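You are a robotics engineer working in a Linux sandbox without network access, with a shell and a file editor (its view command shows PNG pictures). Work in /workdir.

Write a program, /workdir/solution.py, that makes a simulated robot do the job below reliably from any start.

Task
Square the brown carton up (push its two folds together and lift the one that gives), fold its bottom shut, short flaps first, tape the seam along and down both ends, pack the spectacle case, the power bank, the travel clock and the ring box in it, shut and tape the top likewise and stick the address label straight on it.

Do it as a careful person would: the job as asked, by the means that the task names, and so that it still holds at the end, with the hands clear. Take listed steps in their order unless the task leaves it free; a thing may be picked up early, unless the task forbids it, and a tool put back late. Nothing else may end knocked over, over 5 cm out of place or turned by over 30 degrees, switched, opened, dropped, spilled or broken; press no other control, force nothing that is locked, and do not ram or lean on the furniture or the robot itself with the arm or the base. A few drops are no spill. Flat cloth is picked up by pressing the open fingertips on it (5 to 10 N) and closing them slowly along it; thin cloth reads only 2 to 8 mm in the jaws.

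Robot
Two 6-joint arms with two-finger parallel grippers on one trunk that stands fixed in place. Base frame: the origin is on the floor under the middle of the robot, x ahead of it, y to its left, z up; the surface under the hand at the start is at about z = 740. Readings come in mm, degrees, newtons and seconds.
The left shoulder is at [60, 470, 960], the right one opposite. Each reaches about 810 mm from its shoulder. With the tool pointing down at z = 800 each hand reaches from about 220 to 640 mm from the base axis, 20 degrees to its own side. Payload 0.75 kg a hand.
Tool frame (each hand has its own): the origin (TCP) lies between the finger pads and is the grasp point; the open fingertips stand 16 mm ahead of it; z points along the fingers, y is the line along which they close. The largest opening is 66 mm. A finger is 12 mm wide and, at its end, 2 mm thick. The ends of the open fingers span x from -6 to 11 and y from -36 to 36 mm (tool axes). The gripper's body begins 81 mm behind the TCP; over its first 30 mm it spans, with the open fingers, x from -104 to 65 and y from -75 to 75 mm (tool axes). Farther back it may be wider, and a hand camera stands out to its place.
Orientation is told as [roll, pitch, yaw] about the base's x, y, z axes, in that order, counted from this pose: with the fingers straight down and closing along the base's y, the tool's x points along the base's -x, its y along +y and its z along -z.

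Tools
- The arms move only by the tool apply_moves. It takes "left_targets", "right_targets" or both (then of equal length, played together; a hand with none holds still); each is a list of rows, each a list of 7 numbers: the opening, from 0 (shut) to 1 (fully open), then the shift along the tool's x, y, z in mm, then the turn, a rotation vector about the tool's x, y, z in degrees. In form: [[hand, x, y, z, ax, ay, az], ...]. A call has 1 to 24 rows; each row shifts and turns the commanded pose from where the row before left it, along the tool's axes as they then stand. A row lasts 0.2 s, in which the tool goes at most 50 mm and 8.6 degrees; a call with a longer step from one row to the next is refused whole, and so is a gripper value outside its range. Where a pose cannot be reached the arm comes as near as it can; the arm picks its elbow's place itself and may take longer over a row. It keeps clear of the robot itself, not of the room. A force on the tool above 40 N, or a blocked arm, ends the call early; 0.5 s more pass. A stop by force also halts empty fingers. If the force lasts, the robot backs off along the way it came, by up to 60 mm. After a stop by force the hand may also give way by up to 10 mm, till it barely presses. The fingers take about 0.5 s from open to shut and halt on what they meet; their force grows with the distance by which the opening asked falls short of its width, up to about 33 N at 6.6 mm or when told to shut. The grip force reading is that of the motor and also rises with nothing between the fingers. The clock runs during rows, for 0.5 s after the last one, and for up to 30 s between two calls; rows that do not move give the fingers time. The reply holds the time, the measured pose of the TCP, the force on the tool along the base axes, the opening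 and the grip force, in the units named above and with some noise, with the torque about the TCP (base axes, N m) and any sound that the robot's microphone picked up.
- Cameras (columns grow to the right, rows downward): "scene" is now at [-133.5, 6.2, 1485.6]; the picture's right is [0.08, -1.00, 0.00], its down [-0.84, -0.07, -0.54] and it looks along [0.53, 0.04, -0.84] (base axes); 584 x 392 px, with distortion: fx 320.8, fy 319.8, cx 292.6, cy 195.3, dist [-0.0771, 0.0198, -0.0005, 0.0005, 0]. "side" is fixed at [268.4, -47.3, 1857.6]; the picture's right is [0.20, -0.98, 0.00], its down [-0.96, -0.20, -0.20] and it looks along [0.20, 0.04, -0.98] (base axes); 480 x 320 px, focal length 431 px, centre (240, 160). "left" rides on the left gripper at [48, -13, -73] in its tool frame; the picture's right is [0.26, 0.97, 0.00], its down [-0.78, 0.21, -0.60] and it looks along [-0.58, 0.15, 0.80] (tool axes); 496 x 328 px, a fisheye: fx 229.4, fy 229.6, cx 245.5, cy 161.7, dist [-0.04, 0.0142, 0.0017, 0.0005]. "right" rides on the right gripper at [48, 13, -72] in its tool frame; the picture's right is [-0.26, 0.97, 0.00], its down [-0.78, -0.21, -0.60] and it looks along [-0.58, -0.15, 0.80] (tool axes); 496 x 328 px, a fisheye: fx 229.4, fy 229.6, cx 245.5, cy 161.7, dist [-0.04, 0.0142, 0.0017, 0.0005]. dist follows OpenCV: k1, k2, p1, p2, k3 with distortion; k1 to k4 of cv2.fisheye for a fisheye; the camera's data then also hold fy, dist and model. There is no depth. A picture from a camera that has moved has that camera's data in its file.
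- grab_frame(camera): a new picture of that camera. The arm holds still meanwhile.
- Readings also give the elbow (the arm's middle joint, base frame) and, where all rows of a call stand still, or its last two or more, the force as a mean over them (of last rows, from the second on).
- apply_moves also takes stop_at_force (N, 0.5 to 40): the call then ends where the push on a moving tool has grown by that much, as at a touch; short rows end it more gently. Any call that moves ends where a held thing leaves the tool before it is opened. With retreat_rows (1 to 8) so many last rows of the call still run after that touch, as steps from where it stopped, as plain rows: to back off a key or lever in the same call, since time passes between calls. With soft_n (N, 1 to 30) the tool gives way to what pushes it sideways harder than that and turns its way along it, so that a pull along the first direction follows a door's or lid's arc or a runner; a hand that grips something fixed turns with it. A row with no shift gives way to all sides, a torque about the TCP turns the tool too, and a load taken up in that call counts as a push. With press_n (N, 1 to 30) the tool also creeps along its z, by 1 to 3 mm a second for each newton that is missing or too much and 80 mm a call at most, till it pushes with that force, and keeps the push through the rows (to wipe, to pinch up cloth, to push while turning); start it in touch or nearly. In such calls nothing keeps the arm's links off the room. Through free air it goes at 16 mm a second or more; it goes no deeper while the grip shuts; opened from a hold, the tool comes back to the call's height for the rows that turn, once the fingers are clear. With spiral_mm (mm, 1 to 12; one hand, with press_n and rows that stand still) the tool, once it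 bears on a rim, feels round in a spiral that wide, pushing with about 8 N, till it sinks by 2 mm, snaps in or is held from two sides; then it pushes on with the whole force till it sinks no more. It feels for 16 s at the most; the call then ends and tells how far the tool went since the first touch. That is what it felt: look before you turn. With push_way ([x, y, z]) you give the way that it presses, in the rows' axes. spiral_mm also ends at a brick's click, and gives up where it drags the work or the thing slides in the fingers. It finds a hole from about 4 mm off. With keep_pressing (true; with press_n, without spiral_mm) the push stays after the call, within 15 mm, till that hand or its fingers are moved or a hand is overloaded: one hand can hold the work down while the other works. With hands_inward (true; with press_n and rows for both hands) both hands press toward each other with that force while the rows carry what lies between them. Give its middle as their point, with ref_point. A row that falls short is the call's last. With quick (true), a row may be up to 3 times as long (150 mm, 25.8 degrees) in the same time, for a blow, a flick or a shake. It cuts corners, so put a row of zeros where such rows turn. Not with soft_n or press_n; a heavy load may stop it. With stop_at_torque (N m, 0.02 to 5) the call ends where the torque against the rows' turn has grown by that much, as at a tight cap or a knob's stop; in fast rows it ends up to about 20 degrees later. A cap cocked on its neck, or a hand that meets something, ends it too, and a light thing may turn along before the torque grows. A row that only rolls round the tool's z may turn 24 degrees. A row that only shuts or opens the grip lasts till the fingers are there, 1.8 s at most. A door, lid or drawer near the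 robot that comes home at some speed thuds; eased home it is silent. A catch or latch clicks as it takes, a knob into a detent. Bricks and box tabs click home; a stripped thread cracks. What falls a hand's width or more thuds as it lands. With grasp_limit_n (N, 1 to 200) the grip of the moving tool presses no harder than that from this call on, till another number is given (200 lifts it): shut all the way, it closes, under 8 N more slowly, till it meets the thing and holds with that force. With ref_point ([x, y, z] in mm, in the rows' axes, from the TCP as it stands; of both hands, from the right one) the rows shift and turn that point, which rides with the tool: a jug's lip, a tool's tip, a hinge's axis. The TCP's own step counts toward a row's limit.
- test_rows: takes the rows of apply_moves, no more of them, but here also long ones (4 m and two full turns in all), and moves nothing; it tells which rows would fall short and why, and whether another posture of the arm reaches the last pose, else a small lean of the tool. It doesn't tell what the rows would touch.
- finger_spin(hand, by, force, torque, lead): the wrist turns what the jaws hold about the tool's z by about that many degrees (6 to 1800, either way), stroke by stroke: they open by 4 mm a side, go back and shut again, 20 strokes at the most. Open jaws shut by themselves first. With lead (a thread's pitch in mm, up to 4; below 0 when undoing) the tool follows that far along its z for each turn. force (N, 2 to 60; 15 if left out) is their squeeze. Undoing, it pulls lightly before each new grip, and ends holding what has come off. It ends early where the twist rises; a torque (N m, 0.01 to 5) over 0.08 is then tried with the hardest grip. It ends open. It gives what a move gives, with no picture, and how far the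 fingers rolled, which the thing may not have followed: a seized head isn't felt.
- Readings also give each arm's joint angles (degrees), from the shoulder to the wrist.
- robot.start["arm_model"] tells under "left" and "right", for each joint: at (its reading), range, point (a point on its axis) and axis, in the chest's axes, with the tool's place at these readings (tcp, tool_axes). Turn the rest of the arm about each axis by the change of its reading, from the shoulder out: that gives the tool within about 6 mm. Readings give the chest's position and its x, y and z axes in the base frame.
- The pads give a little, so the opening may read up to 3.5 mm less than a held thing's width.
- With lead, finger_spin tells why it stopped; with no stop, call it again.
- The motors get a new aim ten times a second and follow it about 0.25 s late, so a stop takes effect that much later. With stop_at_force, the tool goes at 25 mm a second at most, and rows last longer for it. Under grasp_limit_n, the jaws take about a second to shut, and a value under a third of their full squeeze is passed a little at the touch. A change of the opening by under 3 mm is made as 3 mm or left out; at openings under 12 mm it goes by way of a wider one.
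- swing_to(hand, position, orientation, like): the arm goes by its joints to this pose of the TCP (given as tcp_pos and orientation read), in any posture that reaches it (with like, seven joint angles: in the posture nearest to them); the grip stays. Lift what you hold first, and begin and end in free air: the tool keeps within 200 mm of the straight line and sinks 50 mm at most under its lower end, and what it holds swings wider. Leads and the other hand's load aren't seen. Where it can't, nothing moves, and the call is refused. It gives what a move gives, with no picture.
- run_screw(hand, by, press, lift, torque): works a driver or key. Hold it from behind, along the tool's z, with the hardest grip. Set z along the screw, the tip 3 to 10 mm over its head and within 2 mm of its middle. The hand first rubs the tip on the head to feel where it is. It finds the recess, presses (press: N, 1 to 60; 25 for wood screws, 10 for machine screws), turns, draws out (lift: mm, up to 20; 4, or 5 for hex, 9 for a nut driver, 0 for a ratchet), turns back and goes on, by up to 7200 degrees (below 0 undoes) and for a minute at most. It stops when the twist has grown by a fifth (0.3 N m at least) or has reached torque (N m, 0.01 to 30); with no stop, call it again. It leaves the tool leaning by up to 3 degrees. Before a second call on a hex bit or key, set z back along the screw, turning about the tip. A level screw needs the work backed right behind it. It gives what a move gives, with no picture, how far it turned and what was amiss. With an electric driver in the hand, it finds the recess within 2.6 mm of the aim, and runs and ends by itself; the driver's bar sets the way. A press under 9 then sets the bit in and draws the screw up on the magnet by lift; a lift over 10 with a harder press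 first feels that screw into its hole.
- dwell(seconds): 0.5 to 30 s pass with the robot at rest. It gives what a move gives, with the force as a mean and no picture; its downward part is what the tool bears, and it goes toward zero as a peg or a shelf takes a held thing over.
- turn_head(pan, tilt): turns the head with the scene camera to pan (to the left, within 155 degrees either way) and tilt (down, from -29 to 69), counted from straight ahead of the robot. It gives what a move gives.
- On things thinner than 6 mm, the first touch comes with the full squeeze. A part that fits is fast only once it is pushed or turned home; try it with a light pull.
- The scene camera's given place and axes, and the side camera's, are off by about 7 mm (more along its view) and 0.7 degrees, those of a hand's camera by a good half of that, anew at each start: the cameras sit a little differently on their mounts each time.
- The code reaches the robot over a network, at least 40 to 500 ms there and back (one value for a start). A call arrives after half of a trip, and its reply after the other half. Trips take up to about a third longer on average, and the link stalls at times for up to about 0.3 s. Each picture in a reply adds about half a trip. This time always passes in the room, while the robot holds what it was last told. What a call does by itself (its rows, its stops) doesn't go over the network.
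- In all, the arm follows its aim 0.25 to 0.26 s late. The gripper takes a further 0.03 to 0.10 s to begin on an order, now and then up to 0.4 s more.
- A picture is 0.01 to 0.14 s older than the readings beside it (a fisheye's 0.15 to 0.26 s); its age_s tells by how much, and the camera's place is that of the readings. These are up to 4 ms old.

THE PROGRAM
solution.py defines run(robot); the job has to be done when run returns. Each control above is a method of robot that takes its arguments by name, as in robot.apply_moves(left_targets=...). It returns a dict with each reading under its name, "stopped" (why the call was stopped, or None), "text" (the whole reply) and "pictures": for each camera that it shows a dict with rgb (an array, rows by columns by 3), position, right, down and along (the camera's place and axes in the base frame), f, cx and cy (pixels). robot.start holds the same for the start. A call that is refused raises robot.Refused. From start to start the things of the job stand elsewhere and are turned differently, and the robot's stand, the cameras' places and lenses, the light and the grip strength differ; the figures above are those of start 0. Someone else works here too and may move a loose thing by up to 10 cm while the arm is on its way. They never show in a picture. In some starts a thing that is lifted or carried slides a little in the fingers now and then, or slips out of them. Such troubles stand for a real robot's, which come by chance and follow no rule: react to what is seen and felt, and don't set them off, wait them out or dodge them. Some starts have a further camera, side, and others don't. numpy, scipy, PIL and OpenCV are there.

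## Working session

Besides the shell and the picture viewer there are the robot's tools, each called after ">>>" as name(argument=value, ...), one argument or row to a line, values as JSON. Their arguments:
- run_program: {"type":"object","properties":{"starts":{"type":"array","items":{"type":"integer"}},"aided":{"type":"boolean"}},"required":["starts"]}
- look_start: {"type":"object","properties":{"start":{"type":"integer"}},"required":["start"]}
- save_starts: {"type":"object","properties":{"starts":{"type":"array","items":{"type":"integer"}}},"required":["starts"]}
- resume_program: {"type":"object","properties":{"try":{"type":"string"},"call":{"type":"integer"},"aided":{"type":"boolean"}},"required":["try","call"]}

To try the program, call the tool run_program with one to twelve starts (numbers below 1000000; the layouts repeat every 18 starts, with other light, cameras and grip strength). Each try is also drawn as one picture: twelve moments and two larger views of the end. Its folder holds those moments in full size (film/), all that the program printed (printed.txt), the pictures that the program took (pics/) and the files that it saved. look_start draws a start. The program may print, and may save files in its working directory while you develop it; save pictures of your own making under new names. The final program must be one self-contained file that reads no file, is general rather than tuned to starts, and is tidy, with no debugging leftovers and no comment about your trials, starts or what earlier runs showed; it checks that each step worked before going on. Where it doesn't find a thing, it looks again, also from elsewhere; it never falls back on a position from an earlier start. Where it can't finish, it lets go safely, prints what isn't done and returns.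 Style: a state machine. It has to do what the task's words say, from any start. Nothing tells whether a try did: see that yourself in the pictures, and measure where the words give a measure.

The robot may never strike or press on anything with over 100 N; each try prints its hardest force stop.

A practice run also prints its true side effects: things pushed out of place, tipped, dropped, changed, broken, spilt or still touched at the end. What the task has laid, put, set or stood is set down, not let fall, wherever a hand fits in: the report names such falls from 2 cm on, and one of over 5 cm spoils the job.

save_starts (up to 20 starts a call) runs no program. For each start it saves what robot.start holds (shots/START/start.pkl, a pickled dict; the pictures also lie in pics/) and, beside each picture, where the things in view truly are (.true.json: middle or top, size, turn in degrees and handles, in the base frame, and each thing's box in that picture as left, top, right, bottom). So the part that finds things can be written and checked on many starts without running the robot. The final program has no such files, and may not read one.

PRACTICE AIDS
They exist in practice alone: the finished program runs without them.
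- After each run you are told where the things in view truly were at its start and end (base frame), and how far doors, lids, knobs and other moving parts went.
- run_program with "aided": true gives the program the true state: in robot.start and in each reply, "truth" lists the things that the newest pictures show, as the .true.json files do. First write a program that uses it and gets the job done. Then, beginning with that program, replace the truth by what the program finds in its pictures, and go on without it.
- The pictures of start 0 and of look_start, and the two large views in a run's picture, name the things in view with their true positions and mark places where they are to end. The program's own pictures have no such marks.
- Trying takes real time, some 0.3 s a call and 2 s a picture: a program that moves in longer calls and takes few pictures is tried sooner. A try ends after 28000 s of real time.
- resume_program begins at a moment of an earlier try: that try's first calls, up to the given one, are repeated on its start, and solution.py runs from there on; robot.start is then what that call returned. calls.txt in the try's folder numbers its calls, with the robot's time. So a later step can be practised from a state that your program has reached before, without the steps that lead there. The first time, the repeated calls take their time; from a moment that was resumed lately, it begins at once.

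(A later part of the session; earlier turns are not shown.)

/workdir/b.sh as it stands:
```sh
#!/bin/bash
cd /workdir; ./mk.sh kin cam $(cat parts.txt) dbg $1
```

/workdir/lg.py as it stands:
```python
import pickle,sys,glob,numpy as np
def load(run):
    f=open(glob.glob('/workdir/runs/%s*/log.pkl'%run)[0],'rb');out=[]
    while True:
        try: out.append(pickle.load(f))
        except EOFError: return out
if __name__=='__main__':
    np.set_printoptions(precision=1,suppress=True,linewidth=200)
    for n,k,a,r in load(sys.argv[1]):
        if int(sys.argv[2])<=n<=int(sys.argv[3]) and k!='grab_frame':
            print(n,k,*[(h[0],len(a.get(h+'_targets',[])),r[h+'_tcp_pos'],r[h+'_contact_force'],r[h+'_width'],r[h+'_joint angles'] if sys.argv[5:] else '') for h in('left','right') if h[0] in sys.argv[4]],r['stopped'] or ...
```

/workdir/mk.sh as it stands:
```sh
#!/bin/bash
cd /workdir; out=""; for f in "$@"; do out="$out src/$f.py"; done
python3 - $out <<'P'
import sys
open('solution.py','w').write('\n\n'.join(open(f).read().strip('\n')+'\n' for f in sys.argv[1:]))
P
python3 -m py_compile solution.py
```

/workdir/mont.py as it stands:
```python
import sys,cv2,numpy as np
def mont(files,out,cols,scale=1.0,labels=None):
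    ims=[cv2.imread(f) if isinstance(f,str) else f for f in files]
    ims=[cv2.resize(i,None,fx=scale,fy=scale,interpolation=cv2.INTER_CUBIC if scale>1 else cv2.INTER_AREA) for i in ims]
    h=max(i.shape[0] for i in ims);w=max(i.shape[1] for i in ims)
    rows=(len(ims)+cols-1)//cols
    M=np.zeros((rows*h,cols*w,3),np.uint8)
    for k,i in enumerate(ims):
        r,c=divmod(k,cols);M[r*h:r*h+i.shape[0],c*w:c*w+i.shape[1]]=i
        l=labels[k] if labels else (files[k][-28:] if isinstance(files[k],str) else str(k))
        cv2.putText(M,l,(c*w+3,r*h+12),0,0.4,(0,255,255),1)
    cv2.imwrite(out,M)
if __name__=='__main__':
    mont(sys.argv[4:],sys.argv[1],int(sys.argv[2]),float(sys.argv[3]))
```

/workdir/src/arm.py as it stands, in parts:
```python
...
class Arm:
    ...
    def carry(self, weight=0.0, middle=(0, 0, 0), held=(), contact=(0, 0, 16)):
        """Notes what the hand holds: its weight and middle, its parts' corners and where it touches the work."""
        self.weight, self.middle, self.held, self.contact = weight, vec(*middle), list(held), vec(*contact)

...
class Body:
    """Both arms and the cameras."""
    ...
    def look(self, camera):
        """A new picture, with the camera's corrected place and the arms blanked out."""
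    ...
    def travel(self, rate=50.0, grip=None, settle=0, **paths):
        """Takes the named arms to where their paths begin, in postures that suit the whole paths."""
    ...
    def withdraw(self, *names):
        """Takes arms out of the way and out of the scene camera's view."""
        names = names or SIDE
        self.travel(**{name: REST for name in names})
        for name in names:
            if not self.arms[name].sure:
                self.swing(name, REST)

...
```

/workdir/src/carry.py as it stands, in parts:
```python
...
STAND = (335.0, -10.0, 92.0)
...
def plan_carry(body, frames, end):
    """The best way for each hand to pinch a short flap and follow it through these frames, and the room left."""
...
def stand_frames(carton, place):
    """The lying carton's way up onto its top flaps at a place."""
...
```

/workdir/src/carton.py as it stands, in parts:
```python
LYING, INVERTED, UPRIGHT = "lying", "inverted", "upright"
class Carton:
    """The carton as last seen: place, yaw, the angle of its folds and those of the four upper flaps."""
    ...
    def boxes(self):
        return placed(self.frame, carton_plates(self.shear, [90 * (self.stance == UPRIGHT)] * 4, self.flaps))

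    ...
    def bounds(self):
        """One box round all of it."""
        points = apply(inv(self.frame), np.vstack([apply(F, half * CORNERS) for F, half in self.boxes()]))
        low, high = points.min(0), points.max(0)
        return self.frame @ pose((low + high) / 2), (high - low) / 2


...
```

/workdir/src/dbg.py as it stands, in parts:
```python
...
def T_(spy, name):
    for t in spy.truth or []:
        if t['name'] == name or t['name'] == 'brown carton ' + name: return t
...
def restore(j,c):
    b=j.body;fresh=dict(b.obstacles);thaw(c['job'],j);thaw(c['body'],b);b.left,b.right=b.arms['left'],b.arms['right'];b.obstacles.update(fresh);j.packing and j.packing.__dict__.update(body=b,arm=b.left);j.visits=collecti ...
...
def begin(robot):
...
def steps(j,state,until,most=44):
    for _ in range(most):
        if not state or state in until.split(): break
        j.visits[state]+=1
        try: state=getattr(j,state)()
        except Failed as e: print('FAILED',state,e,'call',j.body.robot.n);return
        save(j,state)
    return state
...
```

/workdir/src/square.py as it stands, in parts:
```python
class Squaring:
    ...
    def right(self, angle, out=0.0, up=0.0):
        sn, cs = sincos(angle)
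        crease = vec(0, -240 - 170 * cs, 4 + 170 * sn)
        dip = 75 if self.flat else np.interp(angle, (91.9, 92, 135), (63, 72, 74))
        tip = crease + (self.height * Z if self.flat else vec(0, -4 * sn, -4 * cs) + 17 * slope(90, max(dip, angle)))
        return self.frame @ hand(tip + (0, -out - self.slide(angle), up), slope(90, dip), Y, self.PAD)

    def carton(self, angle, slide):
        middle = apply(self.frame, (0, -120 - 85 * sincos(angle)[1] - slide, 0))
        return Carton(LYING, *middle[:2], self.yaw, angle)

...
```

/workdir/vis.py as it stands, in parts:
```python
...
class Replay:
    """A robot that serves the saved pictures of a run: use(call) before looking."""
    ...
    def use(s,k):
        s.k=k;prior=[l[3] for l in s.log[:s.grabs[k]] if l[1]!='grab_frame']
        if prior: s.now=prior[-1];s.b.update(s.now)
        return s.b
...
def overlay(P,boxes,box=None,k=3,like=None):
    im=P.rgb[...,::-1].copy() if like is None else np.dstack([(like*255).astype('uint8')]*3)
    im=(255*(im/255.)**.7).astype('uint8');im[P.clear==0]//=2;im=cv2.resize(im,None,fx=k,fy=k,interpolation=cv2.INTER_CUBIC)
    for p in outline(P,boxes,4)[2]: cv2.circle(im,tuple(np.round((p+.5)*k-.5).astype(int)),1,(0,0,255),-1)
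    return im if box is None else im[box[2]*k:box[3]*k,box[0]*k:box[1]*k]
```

>>> run_program(
  starts=[21,22,31,34],
)

```text
start 21: the program ran to its end; ended at 670 s after 292 calls; force stops 1, the hardest at 40 N; side effects: none; picture: runs/092_start21/film.png
truly, at the start (base frame, mm): spectacle case middle [449.0, 235.0, 757.0], turned 16.0 degrees; brown carton inside top [455.0, 16.0, 828.0], turned -94.0 degrees; power bank middle [585.0, 333.0, 751.0], turned -65.0 degrees; travel clock middle [317.0, 258.0, 753.0], turned 83.0 degrees; ring box middle [486.0, 355.0, 757.0], turned -104.0 degrees; address label middle [644.0, -387.0, 815.0], turned -86.0 degrees; brown carton back bottom flap middle [395.0, -150.0, 752.0], turned to 0.0 degrees (shut 90.0, open 0.0); brown carton front bottom flap middle [406.0, 19.0, 742.0], turned to 0.0 degrees (shut 90.0, open 0.0); brown carton left bottom flap middle [412.0, 54.0, 749.0], turned to 0.0 degrees (shut 90.0, open 0.0); brown carton back wall middle [489.0, -156.0, 752.0], turned to 178.0 degrees (shut 90.0, open 0.0); brown carton left wall middle [502.0, 48.0, 749.0], turned to 2.0 degrees (shut 90.0, open 0.0); brown carton back top flap middle [582.0, -163.0, 752.0], turned to 0.0 degrees (shut 90.0, open 0.0); brown carton left top flap middle [592.0, 42.0, 749.0], turned to 0.0 degrees (shut 90.0, open 0.0); brown carton front top flap middle [593.0, 7.0, 742.0], turned to 0.0 degrees (shut 90.0, open 0.0); red tape gun middle [399.0, -410.0, 769.0], turned 44.0 degrees
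truly, at the end (base frame, mm): brown carton middle [291.0, -76.0, 876.0], turned -22.0 degrees; spectacle case middle [449.0, 235.0, 757.0], turned 16.0 degrees; brown carton inside top [324.0, 4.0, 921.0], turned -22.0 degrees; power bank middle [585.0, 333.0, 751.0], turned -65.0 degrees; travel clock middle [317.0, 258.0, 753.0], turned 83.0 degrees; ring box middle [486.0, 355.0, 757.0], turned -104.0 degrees; address label middle [644.0, -387.0, 815.0], turned -86.0 degrees
truly, parts that move: brown carton back bottom flap turns from 90 (shut) to 0 (open) degrees: 0 at the start, 0 to 90.4 on the way, 90.3 at the end; brown carton front bottom flap turns from 90 (shut) to 0 (open) degrees: 0 at the start, 0 to 90.4 on the way, 90.2 at the end; brown carton left bottom flap turns from 90 (shut) to 0 (open) degrees: 0 at the start, -0.3 to 148.5 on the way, 90.2 at the end; brown carton back wall turns from 90 (shut) to 0 (open) degrees: 178 at the start, 45 to 178 on the way, 91 at the end; brown carton left wall turns from 90 (shut) to 0 (open) degrees: 2 at the start, 2 to 135 on the way, 89 at the end; brown carton back top flap turns from 90 (shut) to 0 (open) degrees: 0 at the start, -1.5 to 1.9 on the way, -1.5 at the end; brown carton left top flap turns from 90 (shut) to 0 (open) degrees: 0 at the start, 0 to 0 on the way, 0 at the end; brown carton front top flap turns from 90 (shut) to 0 (open) degrees: 0 at the start, 0 to 2.2 on the way, 0.6 at the end
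cal 0.95 0.29
square:51   z 743.1 749.0 408.4
1.8 7.3
  see 494 -51 -3 24 0.72/86
square:76   see 494 -97 -4 94 0.73/90
square:105 stand:105   rooms [(20, -12, 1), (11, -22, 1)]
  rooms [(23, -22, 1), (23, -22, 1)]
  held 2.4 2.4 -3.0 -2.0
stand:121   rooms [(21, -12, 1), (19, -12, 1)]
  held 2.4 2.4 -1.0 -0.0
stand:135 bench:135   rooms [(25, 0, 1), (24, -12, 1)]
  held 2.4 2.4 -4.0 -0.0
bench:148 fold_short:148   short -0.6
  see 365 -51 146 89 0 89 -3 87 0.75/140
fold_long:165   long 4.3
  see 362 -52 146 90 54 88 54 90 0.86/137
take_gun:184   gun right [ 350.8 -483.2   44.8] 0.55/72
  gun right [ 351.6 -484.1   45.3] 0.56/75
tape:198   seat [ 1.4  2.  -9.2] 0.48/32
FAILED tape: the roller did not meet the wall 239
TIGHT right [-34, 6, 6]
stopped: stopped in row 10 (right hand): the force on the tool passed its limit at 40 N (the readings are from after th
FAILED tape: an arm was stopped 242
  seat [-5.6 -0.8  0.9] 0.71/32
FAILED tape: the roller did not get over the edge 271
  seat [ 9.7  4.9 -1.1] 0.25/15
FAILED tape: the carton was moved 278
  seat [9.  9.9 0.7] 0.18/14
not done: tape the bottom, pack the spectacle case, pack the power bank, pack the travel clock, pack the ring box, fold the top shut, tape the top, stick the label on straight

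start 22: the program ran to its end; ended at 510 s after 217 calls; force stops 4, the hardest at 40 N; side effects: none; picture: runs/092_start22/film.png
truly, at the start (base frame, mm): brown carton middle [387.0, 34.0, 742.0], turned -78.0 degrees; spectacle case middle [345.0, 267.0, 757.0], turned -2.0 degrees; brown carton inside top [343.0, 24.0, 828.0], turned -78.0 degrees; power bank middle [529.0, 354.0, 751.0], turned -167.0 degrees; travel clock middle [312.0, 360.0, 753.0], turned 125.0 degrees; ring box middle [584.0, 262.0, 757.0], turned 163.0 degrees; address label middle [674.0, -356.0, 815.0], turned -95.0 degrees; brown carton front bottom flap middle [295.0, 13.0, 742.0], turned to 0.0 degrees (shut 90.0, open 0.0); brown carton left bottom flap middle [291.0, 49.0, 749.0], turned to 0.0 degrees (shut 90.0, open 0.0); brown carton back bottom flap middle [331.0, -152.0, 752.0], turned to 0.0 degrees (shut 90.0, open 0.0); brown carton left wall middle [379.0, 68.0, 749.0], turned to 2.0 degrees (shut 90.0, open 0.0); brown carton left top flap middle [467.0, 87.0, 749.0], turned to 0.0 degrees (shut 90.0, open 0.0); brown carton back wall middle [423.0, -132.0, 752.0], turned to 178.0 degrees (shut 90.0, open 0.0); brown carton front top flap middle [478.0, 54.0, 742.0], turned to 0.0 degrees (shut 90.0, open 0.0); brown carton back top flap middle [514.0, -112.0, 752.0], turned to 0.0 degrees (shut 90.0, open 0.0); red tape gun middle [402.0, -375.0, 769.0], turned 46.0 degrees
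truly, at the end (base frame, mm): brown carton middle [317.0, -207.0, 876.0], turned -32.0 degrees; spectacle case middle [345.0, 267.0, 757.0], turned -2.0 degrees; brown carton inside top [362.0, -133.0, 921.0], turned -32.0 degrees; power bank middle [529.0, 354.0, 751.0], turned -167.0 degrees; travel clock middle [312.0, 360.0, 753.0], turned 125.0 degrees; ring box middle [584.0, 262.0, 757.0], turned 163.0 degrees; address label middle [674.0, -356.0, 815.0], turned -95.0 degrees; brown carton front bottom flap middle [317.0, -206.0, 970.0], turned to 0.9 degrees (shut 90.0, open 0.0); brown carton right bottom flap middle [467.0, -197.0, 966.0], turned to 1.5 degrees (shut 90.0, open 0.0)
truly, parts that move: brown carton front bottom flap turns from 90 (shut) to 0 (open) degrees: 0 at the start, 0 to 3.4 on the way, 0.9 at the end; brown carton left bottom flap turns from 90 (shut) to 0 (open) degrees: 0 at the start, -6 to 3.2 on the way, 1.5 at the end; brown carton back bottom flap turns from 90 (shut) to 0 (open) degrees: 0 at the start, 0 to 49.3 on the way, 23.1 at the end; brown carton left wall turns from 90 (shut) to 0 (open) degrees: 2 at the start, 2 to 134.8 on the way, 88.8 at the end; brown carton left top flap turns from 90 (shut) to 0 (open) degrees: 0 at the start, 0 to 0 on the way, 0 at the end; brown carton back wall turns from 90 (shut) to 0 (open) degrees: 178 at the start, 45.2 to 178 on the way, 91.2 at the end; brown carton front top flap turns from 90 (shut) to 0 (open) degrees: 0 at the start, 0 to 0 on the way, 0 at the end; brown carton back top flap turns from 90 (shut) to 0 (open) degrees: 0 at the start, -0.5 to 0 on the way, -0.5 at the end
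cal 1.03 0.22
square:51   z 743.7 749.1 406.7
2.2 8.3
  see 407 -37 13 23 0.97/102
square:74   see 418 -82 12 95 0.74/99
square:103 stand:103   rooms [(1, -32, 1), (4, -22, 1)]
  rooms [(21, -40, 1), (22, -32, 1)]
  held 2.2 2.4 -2.0 -3.0
stand:121   rooms [(21, -12, 1), (20, -12, -1)]
TIGHT right [367, 122, -8]
  held 2.2 2.4 2.0 1.0
  see 341 -12 94 92 0.57/70
stand:137 bench:137   rooms [(25, 0, 1), (24, -12, 1)]
  held 2.2 2.4 -0.0 0.0
bench:154 fold_short:154 stopped: stopped in row 5 (left hand): the force on the tool passed its limit at 40 N (the readings are from after the 
FAILED fold_short: an arm was stopped 162
  see 373 -88 147 92 7 -2 -2 2 0.61/99
stopped: stopped in row 4 (left hand): the force on the tool passed its limit at 40 N (the readings are from after the 
FAILED fold_short: an arm was stopped 180
LIMIT left [ 77.   48.8  22.6 -32.8 116.5 113.9] 2
  see 376 -109 148 93 6 -2 -1 2 0.60/86
ROOM left -13.072683107734292 [ 77.8  42.8  33.8 -32.8 113.4 122.3]
LIMIT left [ 74.   54.8  22.6 -33.  110.7 119.4] 5
stopped: stopped in row 5 (right hand): the force on the tool passed its limit at 40 N (the readings are from after the
FAILED fold_short: an arm was stopped 195
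  see 373 -128 151 93 6 -1 0 2 0.59/103
ROOM left -35.49523965527328 [ 78.9  49.4  22.6 -33.5 119.2 122.8]
LIMIT left [ 77.8  54.5  22.6 -32.3 114.4 124.9] 4
stopped: stopped in row 6 (right hand): the force on the tool passed its limit at 40 N (the readings are from after the
FAILED fold_short: an arm was stopped 212
not done: fold the bottom shut, tape the bottom, pack the spectacle case, pack the power bank, pack the travel clock, pack the ring box, fold the top shut, tape the top, stick the label on straight

start 31: the program ran to its end; ended at 489 s after 214 calls; force stops 4, the hardest at 40 N; side effects: none; picture: runs/092_start31/film.png
truly, at the start (base frame, mm): brown carton middle [422.0, 46.0, 742.0], turned -94.0 degrees; spectacle case middle [352.0, 259.0, 757.0], turned -32.0 degrees; brown carton inside top [378.0, 48.0, 828.0], turned -94.0 degrees; power bank middle [612.0, 373.0, 751.0], turned -19.0 degrees; travel clock middle [299.0, 379.0, 753.0], turned -134.0 degrees; ring box middle [454.0, 417.0, 757.0], turned 130.0 degrees; address label middle [650.0, -352.0, 815.0], turned -116.0 degrees; brown carton back bottom flap middle [318.0, -118.0, 752.0], turned to 0.0 degrees (shut 90.0, open 0.0); brown carton front bottom flap middle [329.0, 52.0, 742.0], turned to 0.0 degrees (shut 90.0, open 0.0); brown carton left bottom flap middle [335.0, 87.0, 749.0], turned to 0.0 degrees (shut 90.0, open 0.0); brown carton back wall middle [411.0, -124.0, 752.0], turned to 178.0 degrees (shut 90.0, open 0.0); brown carton left wall middle [425.0, 81.0, 749.0], turned to 2.0 degrees (shut 90.0, open 0.0); brown carton back top flap middle [505.0, -130.0, 752.0], turned to 0.0 degrees (shut 90.0, open 0.0); brown carton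 front top flap middle [516.0, 39.0, 742.0], turned to 0.0 degrees (shut 90.0, open 0.0); brown carton left top flap middle [514.0, 75.0, 749.0], turned to 0.0 degrees (shut 90.0, open 0.0); red tape gun middle [455.0, -379.0, 769.0], turned 66.0 degrees
truly, at the end (base frame, mm): brown carton middle [332.0, -184.0, 876.0], turned -41.0 degrees; spectacle case middle [352.0, 259.0, 757.0], turned -32.0 degrees; brown carton inside top [389.0, -119.0, 921.0], turned -41.0 degrees; power bank middle [612.0, 373.0, 751.0], turned -19.0 degrees; travel clock middle [299.0, 379.0, 753.0], turned -134.0 degrees; ring box middle [454.0, 417.0, 757.0], turned 130.0 degrees; address label middle [650.0, -352.0, 815.0], turned -116.0 degrees; brown carton front bottom flap middle [332.0, -184.0, 970.0], turned to 1.1 degrees (shut 90.0, open 0.0); brown carton right bottom flap middle [481.0, -199.0, 966.0], turned to 1.4 degrees (shut 90.0, open 0.0)
truly, parts that move: brown carton back bottom flap turns from 90 (shut) to 0 (open) degrees: 0 at the start, 0 to 53 on the way, 25.8 at the end; brown carton front bottom flap turns from 90 (shut) to 0 (open) degrees: 0 at the start, 0 to 2.1 on the way, 1.1 at the end; brown carton left bottom flap turns from 90 (shut) to 0 (open) degrees: 0 at the start, -0.6 to 3 on the way, 2.2 at the end; brown carton back wall turns from 90 (shut) to 0 (open) degrees: 178 at the start, 45 to 178 on the way, 91 at the end; brown carton left wall turns from 90 (shut) to 0 (open) degrees: 2 at the start, 2 to 135 on the way, 89 at the end; brown carton back top flap turns from 90 (shut) to 0 (open) degrees: 0 at the start, 0 to 0 on the way, 0 at the end; brown carton front top flap turns from 90 (shut) to 0 (open) degrees: 0 at the start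, 0 to 0 on the way, 0 at the end; brown carton left top flap turns from 90 (shut) to 0 (open) degrees: 0 at the start, 0 to 0 on the way, 0 at the end
cal 1.03 0.24
square:51   z 744.0 751.2 407.5
1.8 7.1
  see 413 -28 -4 24 0.94/101
square:75   see 411 -75 -3 95 0.71/82
square:102 stand:102   rooms [(6, -22, 1), (6, -22, 1)]
  rooms [(22, -32, 1), (21, -40, 1)]
TIGHT left [367, 24, -1]
FAILED stand: the carton was moved 107
  see 413 -81 -4 87 0 0 1 4 0.74/87
  rooms [(6, -22, 1), (6, -22, 1)]
  rooms [(22, -32, 1), (21, -40, 1)]
TIGHT left [367, 28, 0]
  held 2.5 2.8 -2.0 -1.0
stand:129   rooms [(23, -12, 1), (20, -12, -1)]
TIGHT right [367, 24, -6]
  held 2.5 2.8 0.0 2.0
stand:147 bench:147   rooms [(25, 0, 1), (24, -12, 1)]
  held 2.5 2.5 -1.0 -2.0
bench:158 fold_short:158 stopped: stopped in row 5 (left hand): the force on the tool passed its limit at 40 N (the readings are from after the 
FAILED fold_short: an arm was stopped 166
  see 372 -80 145 92 2 -1 -2 1 0.69/104
stopped: stopped in row 4 (left hand): the force on the tool passed its limit at 40 N (the readings are from after the 
FAILED fold_short: an arm was stopped 181
  see 374 -98 148 93 1 1 -3 1 0.62/90
ROOM left -0.5852891616417537 [ 77.4  37.4  43.7 -31.5 109.2 124. ]
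stopped: stopped in row 4 (left hand): the force on the tool passed its limit at 40 N (the readings are from after the 
FAILED fold_short: an arm was stopped 196
LIMIT left [ 77.2  51.3  22.6 -32.2 115.9 115.9] 3
  see 373 -117 151 93 2 2 -1 0 0.73/99
ROOM left -23.192929173465018 [ 78.4  48.9  22.6 -33.4 119.2 121.8]
LIMIT left [ 76.3  54.2  22.6 -32.2 113.6 123.1] 1
stopped: stopped in row 6 (right hand): the force on the tool passed its limit at 40 N (the readings are from after the
FAILED fold_short: an arm was stopped 210
not done: fold the bottom shut, tape the bottom, pack the spectacle case, pack the power bank, pack the travel clock, pack the ring box, fold the top shut, tape the top, stick the label on straight

start 34: the program ran to its end; ended at 336 s after 135 calls; force stops 0; side effects: none; picture: runs/092_start34/film.png
truly, at the start (base frame, mm): brown carton middle [358.0, 44.0, 742.0], turned -73.0 degrees; spectacle case middle [378.0, 264.0, 757.0], turned -9.0 degrees; brown carton inside top [316.0, 31.0, 828.0], turned -73.0 degrees; power bank middle [550.0, 306.0, 751.0], turned -95.0 degrees; travel clock middle [504.0, 435.0, 753.0], turned 115.0 degrees; ring box middle [411.0, 352.0, 757.0], turned -120.0 degrees; address label middle [659.0, -383.0, 815.0], turned -85.0 degrees; brown carton back bottom flap middle [317.0, -146.0, 752.0], turned to 0.0 degrees (shut 90.0, open 0.0); brown carton front bottom flap middle [268.0, 17.0, 742.0], turned to 0.0 degrees (shut 90.0, open 0.0); brown carton left bottom flap middle [262.0, 52.0, 749.0], turned to 0.0 degrees (shut 90.0, open 0.0); brown carton back wall middle [407.0, -119.0, 752.0], turned to 178.0 degrees (shut 90.0, open 0.0); brown carton left wall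 middle [348.0, 78.0, 749.0], turned to 2.0 degrees (shut 90.0, open 0.0); brown carton back top flap middle [497.0, -92.0, 752.0], turned to 0.0 degrees (shut 90.0, open 0.0); brown carton front top flap middle [448.0, 71.0, 742.0], turned to 0.0 degrees (shut 90.0, open 0.0); brown carton left top flap middle [434.0, 104.0, 749.0], turned to 0.0 degrees (shut 90.0, open 0.0)
truly, at the end (base frame, mm): brown carton middle [393.0, -73.0, 742.0], turned -73.0 degrees; spectacle case middle [378.0, 264.0, 757.0], turned -9.0 degrees; brown carton inside top [350.0, -86.0, 828.0], turned -73.0 degrees; power bank middle [550.0, 306.0, 751.0], turned -95.0 degrees; travel clock middle [504.0, 435.0, 753.0], turned 115.0 degrees; ring box middle [411.0, 352.0, 757.0], turned -120.0 degrees; address label middle [659.0, -383.0, 815.0], turned -85.0 degrees
truly, parts that move: brown carton back bottom flap turns from 90 (shut) to 0 (open) degrees: 0 at the start, 0 to 0 on the way, 0 at the end; brown carton front bottom flap turns from 90 (shut) to 0 (open) degrees: 0 at the start, 0 to 0.1 on the way, 0 at the end; brown carton left bottom flap turns from 90 (shut) to 0 (open) degrees: 0 at the start, 0 to 0 on the way, 0 at the end; brown carton back wall turns from 90 (shut) to 0 (open) degrees: 178 at the start, 45.1 to 178 on the way, 86.1 at the end; brown carton left wall turns from 90 (shut) to 0 (open) degrees: 2 at the start, 2 to 134.9 on the way, 93.9 at the end; brown carton back top flap turns from 90 (shut) to 0 (open) degrees: 0 at the start, 0 to 0 on the way, 0 at the end; brown carton front top flap turns from 90 (shut) to 0 (open) degrees: 0 at the start, 0 to 0.1 on the way, 0.1 at the end; brown carton left top flap turns from 90 (shut) to 0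 (open) degrees: 0 at the start, 0 to 0 on the way, 0 at the end
cal 1.02 0.22
square:51   z 744.4 751.5 406.8
1.9 7.7
  see 379 -27 17 24 0.81/83
square:74   see 391 -74 15 95 0.80/91
square:101 stand:101   rooms [(1, -32, 1), (1, -22, 1)]
  rooms [(20, -40, 1), (22, -32, 1)]
stopped: stopped in row 18 (right hand): the arm was blocked (upper arm on something outside); the commanded pose is no
FAILED stand: an arm was stopped 104
  see 390 -74 16 94 -1 6 -1 -2 0.81/100
  rooms [(1, -32, 1), (1, -22, 1)]
  rooms [(20, -40, 1), (22, -32, 1)]
stopped: stopped in row 18 (right hand): the arm was blocked (upper arm on something outside); the commanded pose is no
FAILED stand: an arm was stopped 113
  see 390 -73 17 94 -2 7 -1 -3 0.74/90
  rooms [(1, -32, 1), (1, -22, 1)]
  rooms [(20, -40, 1), (22, -32, 1)]
stopped: stopped in row 18 (right hand): the arm was blocked (upper arm on something outside); the commanded pose is no
FAILED stand: an arm was stopped 122
  see 390 -73 16 94 -2 7 -1 -3 0.79/95
  rooms [(1, -32, 1), (1, -22, 1)]
  rooms [(20, -40, 1), (22, -32, 1)]
stopped: stopped in row 18 (right hand): the arm was blocked (upper arm on something outside); the commanded pose is no
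FAILED stand: an arm was stopped 131
not done: fold the bottom shut, tape the bottom, pack the spectacle case, pack the power bank, pack the travel clock, pack the ring box, fold the top shut, tape the top, stick the label on straight
```

```bash
cd /workdir; python3 lg.py 092_start34 101 105 r j | cut -c1-260; python3 lg.py 092_start22 154 163 lr j | cut -c1-300;  python3 lg.py 092_start21 148 156 l j | cut -c1-300; ls runs/092_start22/pics | grep png | tail -12 | tr '\n' ' '
```

```text
101 apply_moves ('r', 14, [371.2, -517.7, 1242.6], [2.5, 0.1, 0.2], 66.0, [-9.9, -19.9, 0.0, 79.5, 1.8, 89.7, -0.1]) 
103 apply_moves ('r', 24, [367.3, -426.0, 1085.2], [6.8, 5.2, 3.5], 66.0, [36.2, -26.5, 0.0, 125.5, -52.3, 67.4, 80.4]) 
104 apply_moves ('r', 22, [302.9, -321.1, 996.2], [1.7, -4.0, -5.7], 66.0, [65.2, -30.6, 0.0, 156.7, -88.3, 52.2, 133.6]) stopped in row 18 (right hand): the arm was blocked (upper arm on something outside); the commanded pose is now the measured one
105 apply_moves ('r', 0, [303.1, -320.9, 996.6], [1.4, -3.3, -5.5], 66.0, [65.2, -30.6, 0.0, 156.6, -88.2, 52.3, 133.6]) 
154 apply_moves ('l', 5, [371.0, 523.8, 1237.6], [1.1, 1.0, -0.1], 39.4, [-10.1, -19.4, 0.0, 79.7, 0.4, 90.1, -0.7]) ('r', 5, [362.5, -522.2, 1239.0], [1.4, 1.4, 2.7], 39.4, [-11.0, -20.3, 0.0, 79.9, 1.9, 91.6, 0.5]) 
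156 apply_moves ('l', 24, [338.8, 130.2, 1077.4], [-5.5, 11.4, -6.4], 0.0, [61.9, 16.3, 0.0, 68.6, -25.7, 97.3, 102.0]) ('r', 24, [518.2, -209.7, 1090.5], [-12.5, -5.8, -5.9], 0.0, [21.7, 18.5, 0.0, 64.5, 22.0, 75.2, -25.0]) 
157 apply_moves ('l', 7, [260.8, 62.3, 1041.5], [-0.1, -1.5, 0.2], 0.0, [76.8, 23.3, 0.0, 67.1, -31.2, 98.4, 123.5]) ('r', 7, [510.7, -129.5, 1046.3], [9.4, 4.4, 4.1], 0.0, [28.5, 27.4, 0.0, 59.7, 26.2, 72.6, -30.0]) 
159 apply_moves ('l', 7, [261.8, 62.8, 985.7], [-0.7, 7.4, -3.4], 0.0, [76.7, 24.7, 0.0, 75.6, -31.0, 90.4, 128.8]) ('r', 7, [509.6, -129.9, 989.2], [-7.1, -4.2, -3.8], 0.0, [28.5, 27.6, 0.0, 70.4, 28.3, 62.8, -35.2]) 
160 apply_moves ('l', 3, [261.3, 59.9, 983.1], [0.3, -6.9, 3.3], 0.0, [76.8, 25.0, 0.0, 75.6, -30.9, 89.7, 128.8]) ('r', 3, [511.1, -129.1, 987.6], [-6.1, -2.8, -3.9], 0.0, [28.5, 28.2, 0.0, 69.7, 28.2, 63.2, -34.9]) 
161 apply_moves ('l', 5, [277.0, 42.8, 982.9], [-10.2, 20.0, -3.0], 0.0, [75.4, 29.5, 0.0, 68.2, -30.9, 91.7, 125.0]) ('r', 5, [497.2, -120.2, 989.7], [19.6, 4.0, 0.9], 0.0, [30.6, 25.9, 0.0, 72.8, 26.9, 60.7, -32.6]) 
162 apply_moves ('l', 6, [278.3, 19.5, 977.1], [2.1, -14.6, 2.6], 0.0, [75.6, 34.7, 0.0, 60.0, -29.9, 94.0, 120.6]) ('r', 6, [506.7, -139.0, 990.1], [-9.3, -4.9, -3.7], 0.0, [29.2, 23.7, 0.0, 76.4, 25.2, 56.8, -31.5]) stopped in row 5 (left hand): the force on the tool passed its limit at 40 N (the 
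163 apply_moves ('l', 10, [271.6, 17.4, 1041.9], [-1.2, 4.5, -2.7], 0.0, [76.4, 35.2, 0.0, 46.8, -30.9, 105.3, 115.3]) ('r', 10, [500.4, -147.1, 1050.3], [-9.1, -4.1, -5.8], 0.0, [28.6, 20.8, 0.0, 69.3, 23.3, 66.6, -28.0]) 
148 apply_moves ('l', 5, [372.1, 521.4, 1243.0], [0.4, 0.0, 0.3], 39.4, [-10.2, -20.5, 0.0, 80.4, 1.4, 88.1, 1.8]) 
150 apply_moves ('l', 24, [344.6, 142.7, 1084.5], [-6.4, 12.1, -6.0], 0.0, [59.3, 14.0, 0.0, 69.8, -22.9, 96.3, 103.5]) 
151 apply_moves ('l', 8, [255.1, 62.3, 1042.2], [-1.9, 10.0, -4.5], 0.0, [76.7, 22.6, 0.0, 67.3, -29.1, 98.4, 129.2]) 
153 apply_moves ('l', 7, [252.8, 61.1, 987.2], [0.9, -3.7, 0.7], 0.0, [77.0, 23.9, 0.0, 75.9, -28.7, 90.1, 134.7]) 
154 apply_moves ('l', 3, [253.8, 60.3, 986.3], [-2.1, 10.6, -3.2], 0.0, [76.9, 24.0, 0.0, 75.7, -28.6, 89.8, 133.9]) 
155 apply_moves ('l', 3, [255.2, 58.7, 983.6], [0.9, 0.3, -1.6], 0.0, [76.7, 24.8, 0.0, 74.9, -28.4, 90.1, 134.3]) 
156 apply_moves ('l', 5, [278.2, 44.1, 984.7], [-5.8, 16.3, -3.2], 0.0, [74.4, 29.0, 0.0, 67.8, -28.6, 91.7, 130.4]) 
151_scene.png 156_scene.png 169_scene.png 171_scene.png 187_scene.png 190_scene.png 203_scene.png 206_scene.png 222_scene.png 225_scene.png 238_scene.png 241_scene.png 
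```

```bash
cd /workdir; cat > a1.py <<'E'
from vis import *
import mont
ims=[]
for run,ck,ns_ in(('092_start22',154,(155,158)),('092_start21',148,(149,152))):
    r=Replay(run);ns=[r.log[g][0] for g in r.grabs]
    restore(r.j,pickle.load(open(glob.glob('runs/%s/k_fold_short_%d.pkl'%(run,ck))[0],'rb')));print(r.j.carton.x)
    for n in ns_:
        b=r.use(ns.index(n));P=b.look('scene');ims.append(overlay(P,r.j.carton.boxes(),(215,425,120,280),3))
mont.mont(ims,'v/m.png',2,1)
E
python3 a1.py
```

```text
[366.3 -61.1 143.1  88.4  -0.2  -0.1   0.8   0.2]
[367.1 -51.  146.5  89.5  -0.1  -0.8  -0.   -0.9]
```

View /workdir/v/m.png

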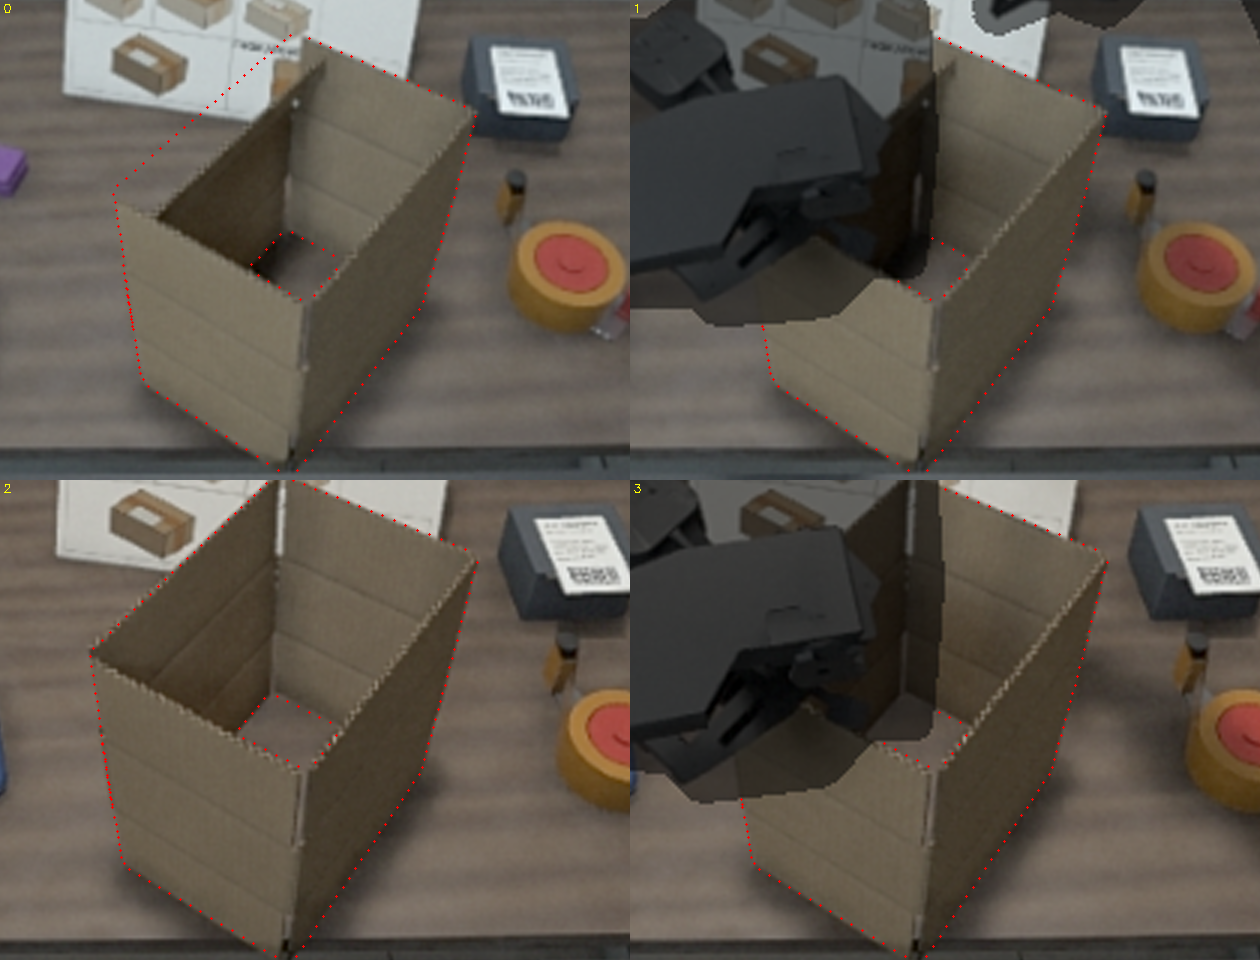

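```bash
cd /workdir; ls runs/092_start22/pics | grep scene.png | tr '\n' ' '; python3 lg.py 092_start22 121 137 r j | cut -c1-200; cat > a1.py <<'E'
from vis import *
import mont
r=Replay('092_start22');ns=[r.log[g][0] for g in r.grabs]
ims=[cv2.imread(f)[90:300,180:460] for n,f in zip(ns,r.files) if 118<n<146];print([n for n in ns if 118<n<146])
mont.mont(ims[:4],'v/m.png',2,2.2)
E
python3 a1.py
```

```text
000_scene.png 006_scene.png 067_scene.png 069_scene.png 071_scene.png 097_scene.png 099_scene.png 130_scene.png 135_scene.png 151_scene.png 156_scene.png 169_scene.png 171_scene.png 187_scene.png 190_scene.png 203_scene.png 206_scene.png 222_scene.png 225_scene.png 238_scene.png 241_scene.png 121 apply_moves ('r', 16, [362.2, -522.5, 1236.2], [-4.2, 1.9, -9.2], 39.4, [-11.2, -20.6, 0.0, 80.8, 2.1, 91.0, 0.5]) 
123 apply_moves ('r', 24, [403.0, -420.7, 1113.4], [1.6, 1.6, 5.6], 65.9, [35.9, -12.8, 0.0, 109.7, -54.8, 81.0, -14.5]) 
124 apply_moves ('r', 20, [346.7, -217.1, 1083.4], [2.2, 1.8, 0.8], 65.9, [71.1, -7.0, 0.0, 131.6, -97.9, 73.1, -25.3]) 
125 apply_moves ('r', 15, [368.2, -143.7, 857.1], [-1.5, -3.7, -1.6], 65.9, [71.7, 36.6, 0.0, 117.3, -97.9, 73.9, -25.2]) 
127 apply_moves ('r', 8, [429.1, -144.1, 843.5], [-0.2, -3.0, -1.2], 65.9, [62.9, 40.9, 0.0, 111.3, -105.4, 69.5, -26.0]) 
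128 apply_moves ('r', 3, [429.6, -144.2, 843.2], [-2.6, -5.2, 1.1], 65.9, [62.9, 41.0, 0.0, 111.2, -105.4, 69.4, -25.9]) 
129 apply_moves ('r', 6, [429.8, -143.6, 843.6], [-1.7, -4.7, 0.5], 2.4, [62.9, 41.0, 0.0, 111.1, -105.4, 69.5, -26.0]) 
130 apply_moves ('r', 24, [310.8, -138.9, 1014.7], [-6.5, -10.5, -5.4], 2.4, [55.1, 9.1, 0.0, 87.2, -4.8, 80.6, -123.1]) 
131 apply_moves ('r', 7, [346.3, -138.0, 1008.2], [-8.4, -8.1, -7.3], 2.4, [44.7, 22.7, 0.0, 69.5, 10.1, 97.5, -135.5]) 
132 apply_moves ('r', 3, [345.9, -136.8, 1006.2], [3.7, 3.0, 2.1], 2.4, [44.8, 23.2, 0.0, 69.3, 10.1, 97.6, -135.3]) 
133 apply_moves ('r', 8, [346.3, -135.6, 981.1], [5.5, 3.1, 2.3], 2.4, [44.9, 23.9, 0.0, 73.0, 9.9, 93.3, -136.0]) 
134 apply_moves ('r', 5, [346.2, -135.6, 980.7], [3.9, 4.1, 1.6], 39.4, [45.0, 23.8, 0.0, 73.1, 9.9, 93.2, -136.0]) 
135 apply_moves ('r', 7, [345.0, -135.9, 1036.4], [-9.0, -7.7, -6.3], 39.4, [45.0, 23.2, 0.0, 63.4, 10.4, 103.3, -134.4]) 
136 apply_moves ('r', 24, [378.8, -497.0, 1225.7], [7.8, 0.5, 10.1], 39.4, [-6.4, -17.4, 0.0, 79.4, 2.6, 92.0, -9.7]) 
137 apply_moves ('r', 4, [362.0, -522.5, 1237.2], [1.4, 0.9, 1.1], 39.4, [-11.3, -20.7, 0.0, 80.6, 2.2, 91.0, 0.3]) 
[122, 126, 138, 140]
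```

View /workdir/v/m.png

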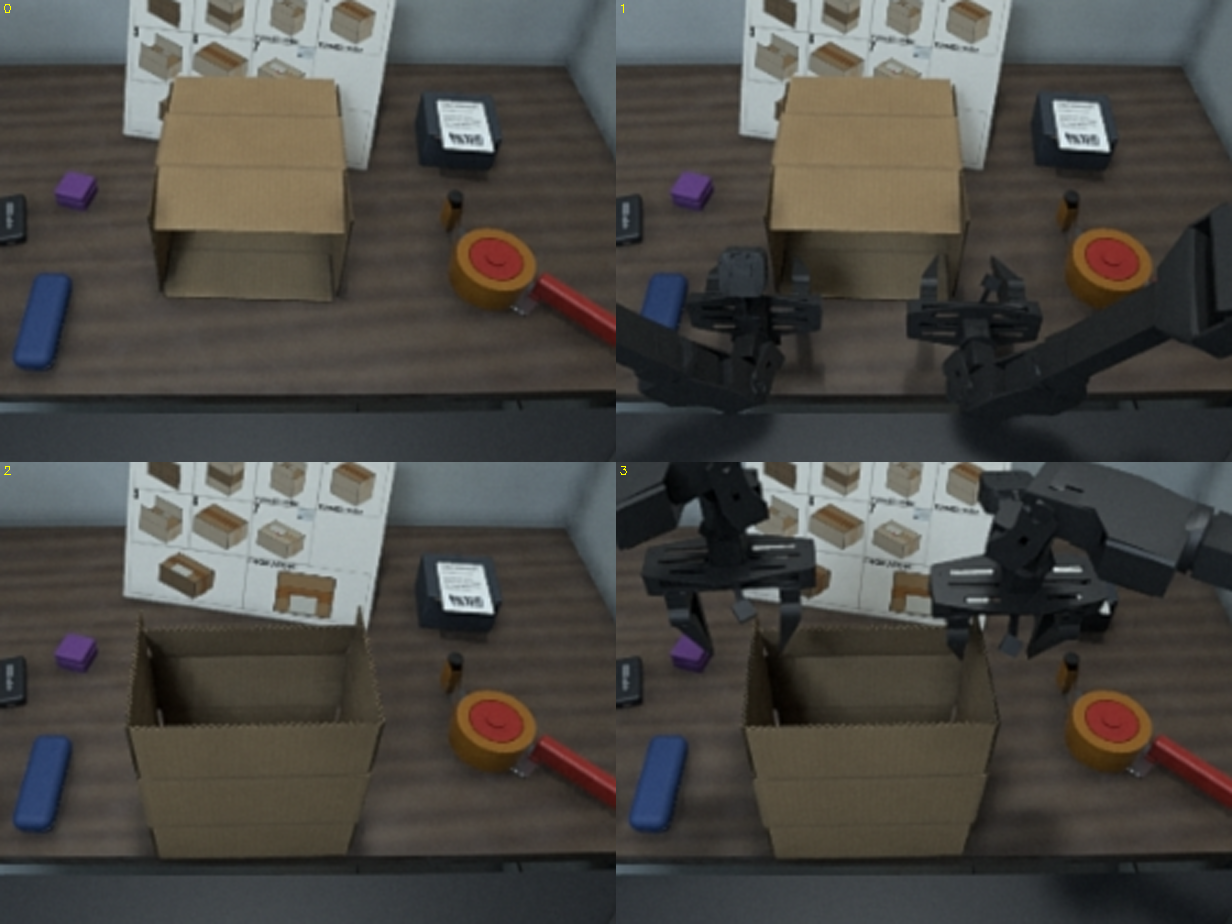

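```bash
cd /workdir; cat > src/e45.py <<'E'
def run(robot):
    j,s=begin(robot);b=j.body;old=Body.play
    def play(self,steps,knocks=1,**o):
        n=max(len(s) for s in steps.values())
        for k in range(0,n,6):
            old(self,{a:(s+s[-1:]*n)[:n][k:k+6] for a,s in steps.items()},knocks,**o)
            if b.right.T[1,3]>-300:
                b.look('scene');t=T_(b.robot,'back bottom flap');print(b.robot.n,t and t.get('now'),b.right.T[:3,3].round().astype(int),end='; ')
        return True
    paths,room=plan_carry(b,stand_frames(j.carton,STAND),-1);b.travel(grip=1,**paths)
    Body.play=play;carry(b,paths);b.obstacles['carton']=Carton(INVERTED,*STAND,90).bounds();b.withdraw()
E
./b.sh e45
```

```text
(no output)
```

>>> resume_program(
  try="092_start22",
  call=121,
  aided=true,
)

```text
start 22: the program ran to its end; ended at 346 s after 39 calls; force stops 0; side effects: none; picture: runs/093_start22/film.png
truly, at the start (base frame, mm): brown carton middle [387.0, 34.0, 742.0], turned -78.0 degrees; spectacle case middle [345.0, 267.0, 757.0], turned -2.0 degrees; brown carton inside top [343.0, 24.0, 828.0], turned -78.0 degrees; power bank middle [529.0, 354.0, 751.0], turned -167.0 degrees; travel clock middle [312.0, 360.0, 753.0], turned 125.0 degrees; ring box middle [584.0, 262.0, 757.0], turned 163.0 degrees; address label middle [674.0, -356.0, 815.0], turned -95.0 degrees; brown carton front bottom flap middle [295.0, 13.0, 742.0], turned to 0.0 degrees (shut 90.0, open 0.0); brown carton left bottom flap middle [291.0, 49.0, 749.0], turned to 0.0 degrees (shut 90.0, open 0.0); brown carton back bottom flap middle [331.0, -152.0, 752.0], turned to 0.0 degrees (shut 90.0, open 0.0); brown carton left wall middle [379.0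, 68.0, 749.0], turned to 2.0 degrees (shut 90.0, open 0.0); brown carton left top flap middle [467.0, 87.0, 749.0], turned to 0.0 degrees (shut 90.0, open 0.0); brown carton back wall middle [423.0, -132.0, 752.0], turned to 178.0 degrees (shut 90.0, open 0.0); brown carton front top flap middle [478.0, 54.0, 742.0], turned to 0.0 degrees (shut 90.0, open 0.0); brown carton back top flap middle [514.0, -112.0, 752.0], turned to 0.0 degrees (shut 90.0, open 0.0); red tape gun middle [402.0, -375.0, 769.0], turned 46.0 degrees
truly, at the end (base frame, mm): brown carton middle [244.0, -15.0, 876.0], turned -89.0 degrees; spectacle case middle [345.0, 267.0, 757.0], turned -2.0 degrees; brown carton inside top [330.0, -14.0, 921.0], turned -89.0 degrees; power bank middle [529.0, 354.0, 751.0], turned -167.0 degrees; travel clock middle [312.0, 360.0, 753.0], turned 125.0 degrees; ring box middle [584.0, 262.0, 757.0], turned 163.0 degrees; address label middle [674.0, -356.0, 815.0], turned -95.0 degrees
truly, parts that move: brown carton front bottom flap turns from 90 (shut) to 0 (open) degrees: 0 at the start, 0 to 3.4 on the way, 0.9 at the end; brown carton left bottom flap turns from 90 (shut) to 0 (open) degrees: 0 at the start, -6 to 0.6 on the way, 0.3 at the end; brown carton back bottom flap turns from 90 (shut) to 0 (open) degrees: 0 at the start, 0 to 49.3 on the way, 23.2 at the end; brown carton left wall turns from 90 (shut) to 0 (open) degrees: 2 at the start, 2 to 134.8 on the way, 90.5 at the end; brown carton left top flap turns from 90 (shut) to 0 (open) degrees: 0 at the start, 0 to 0 on the way, 0 at the end; brown carton back wall turns from 90 (shut) to 0 (open) degrees: 178 at the start, 45.2 to 178 on the way, 89.5 at the end; brown carton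 front top flap turns from 90 (shut) to 0 (open) degrees: 0 at the start, 0 to 4.7 on the way, 0.9 at the end; brown carton back top flap turns from 90 (shut) to 0 (open) degrees: 0 at the start, 0 to 0 on the way, 0 at the end
resumed 092_start22/k_stand_121.pkl 0.4
  rooms [(21, -12, 1), (20, -12, -1)]
TIGHT right [367, 122, -8]
126 23.2 [ 425 -132  839]; 128 23.2 [ 425 -132  839]; 130 23.2 [ 425 -132  839]; 132 23.2 [ 425 -132  839]; 134 23.2 [ 401 -131  903]; 136 23.2 [ 358 -133  954]; 138 23.2 [ 315 -133  999]; 140 23.2 [ 312 -133 1015]; 142 23.2 [ 348 -133 1003]; 144 23.2 [ 348 -133 1004]; 146 23.2 [ 348 -133  980]; 148 23.2 [ 347 -134  979];   held 2.2 2.4 1.0 -0.0
150 23.2 [ 347 -134  979]; 152 23.2 [ 348 -132 1038]; 154 23.2 [ 348 -132 1038]; 156 23.2 [ 403 -221 1089];
```

```bash
cd /workdir; python3 lg.py 092_start22 103 121 lr | cut -c1-200; cat > a1.py <<'E'
from vis import *
import mont
r=Replay('092_start22');ns=[r.log[g][0] for g in r.grabs]
ims=[cv2.imread(f)[90:300,180:460] for n,f in zip(ns,r.files) if 95<n<123];print([n for n in ns if 95<n<123])
mont.mont(ims[:3],'v/m.png',3,1.55)
E
python3 a1.py
```

```text
103 apply_moves ('l', 14, [368.5, 522.9, 1239.4], [0.1, -0.5, 0.1], 0.0, '') ('r', 14, [362.3, -522.4, 1238.3], [-0.6, 0.8, -4.4], 65.9, '') 
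105 apply_moves ('l', 24, [443.6, 236.9, 1082.1], [-3.8, 3.0, -0.3], 65.9, '') ('r', 24, [368.9, -441.1, 1076.7], [7.7, 4.9, 3.4], 65.9, '') 
106 apply_moves ('l', 21, [247.3, -9.2, 945.1], [-0.6, -6.2, 2.2], 65.9, '') ('r', 21, [277.9, -302.3, 969.5], [-0.3, 0.5, 2.1], 65.9, '') 
107 apply_moves ('l', 12, [245.8, 6.2, 899.1], [-1.0, -6.2, 3.6], 65.9, '') ('r', 12, [296.4, -245.5, 889.0], [-2.9, -1.7, -1.4], 65.9, '') 
109 apply_moves ('l', 8, [290.8, 12.1, 861.8], [-2.9, 7.8, 3.7], 65.9, '') ('r', 8, [348.7, -233.2, 857.2], [-0.1, -1.2, 1.2], 65.9, '') 
110 apply_moves ('l', 3, [293.0, 14.1, 856.2], [-1.1, -8.6, 4.5], 65.9, '') ('r', 0, [348.8, -233.1, 857.3], [0.2, -1.6, 0.5], 65.9, '') 
111 apply_moves ('l', 3, [292.2, 16.1, 853.8], [-1.7, -1.8, 4.1], 65.9, '') ('r', 0, [348.9, -233.0, 857.5], [-0.5, -0.5, -0.5], 65.9, '') 
112 apply_moves ('l', 6, [293.5, 18.3, 851.9], [0.3, -1.5, 1.6], 2.4, '') ('r', 6, [349.2, -232.2, 858.4], [-1.7, -1.2, 0.5], 2.4, '') 
113 apply_moves ('l', 16, [396.7, 114.0, 862.9], [1.9, -8.2, -3.1], 2.2, '') ('r', 16, [399.8, -142.7, 875.4], [-2.8, -3.7, 0.4], 2.4, '') 
114 apply_moves ('l', 3, [399.1, 111.1, 868.0], [0.9, -3.1, -4.6], 2.2, '') ('r', 3, [403.1, -145.0, 875.6], [-2.2, -5.0, -0.9], 2.4, '') 
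115 apply_moves ('l', 3, [399.2, 111.6, 871.9], [2.6, -8.0, -3.0], 2.2, '') ('r', 0, [403.0, -145.0, 875.5], [-1.6, -2.8, 0.2], 2.4, '') 
116 apply_moves ('l', 8, [399.3, 112.4, 854.7], [-1.1, -1.7, 0.2], 2.2, '') ('r', 8, [402.6, -143.9, 857.0], [-3.3, -2.1, -0.1], 2.4, '') 
117 apply_moves ('l', 5, [400.0, 112.5, 855.0], [-1.2, 0.0, 0.5], 39.4, '') ('r', 5, [403.5, -144.7, 857.0], [-1.4, -2.2, 1.9], 39.4, '') 
118 apply_moves ('l', 8, [351.4, 114.4, 892.4], [-0.6, 3.5, -2.7], 39.4, '') ('r', 8, [351.2, -145.4, 886.9], [0.9, 2.1, -2.8], 39.4, '') 
119 apply_moves ('l', 9, [372.5, 47.6, 1147.2], [-1.7, 5.2, -4.0], 39.4, '') ('r', 9, [320.5, -225.4, 937.2], [1.3, -0.3, -2.0], 39.4, '') 
120 apply_moves ('l', 24, [455.7, 416.6, 1196.4], [1.7, -1.0, -5.8], 39.4, '') ('r', 24, [408.8, -448.0, 1104.8], [0.4, 1.1, -6.4], 39.4, '') 
121 apply_moves ('l', 16, [370.8, 522.4, 1237.1], [2.8, -0.6, 1.9], 39.4, '') ('r', 16, [362.2, -522.5, 1236.2], [-4.2, 1.9, -9.2], 39.4, '') 
[104, 108, 122]
```

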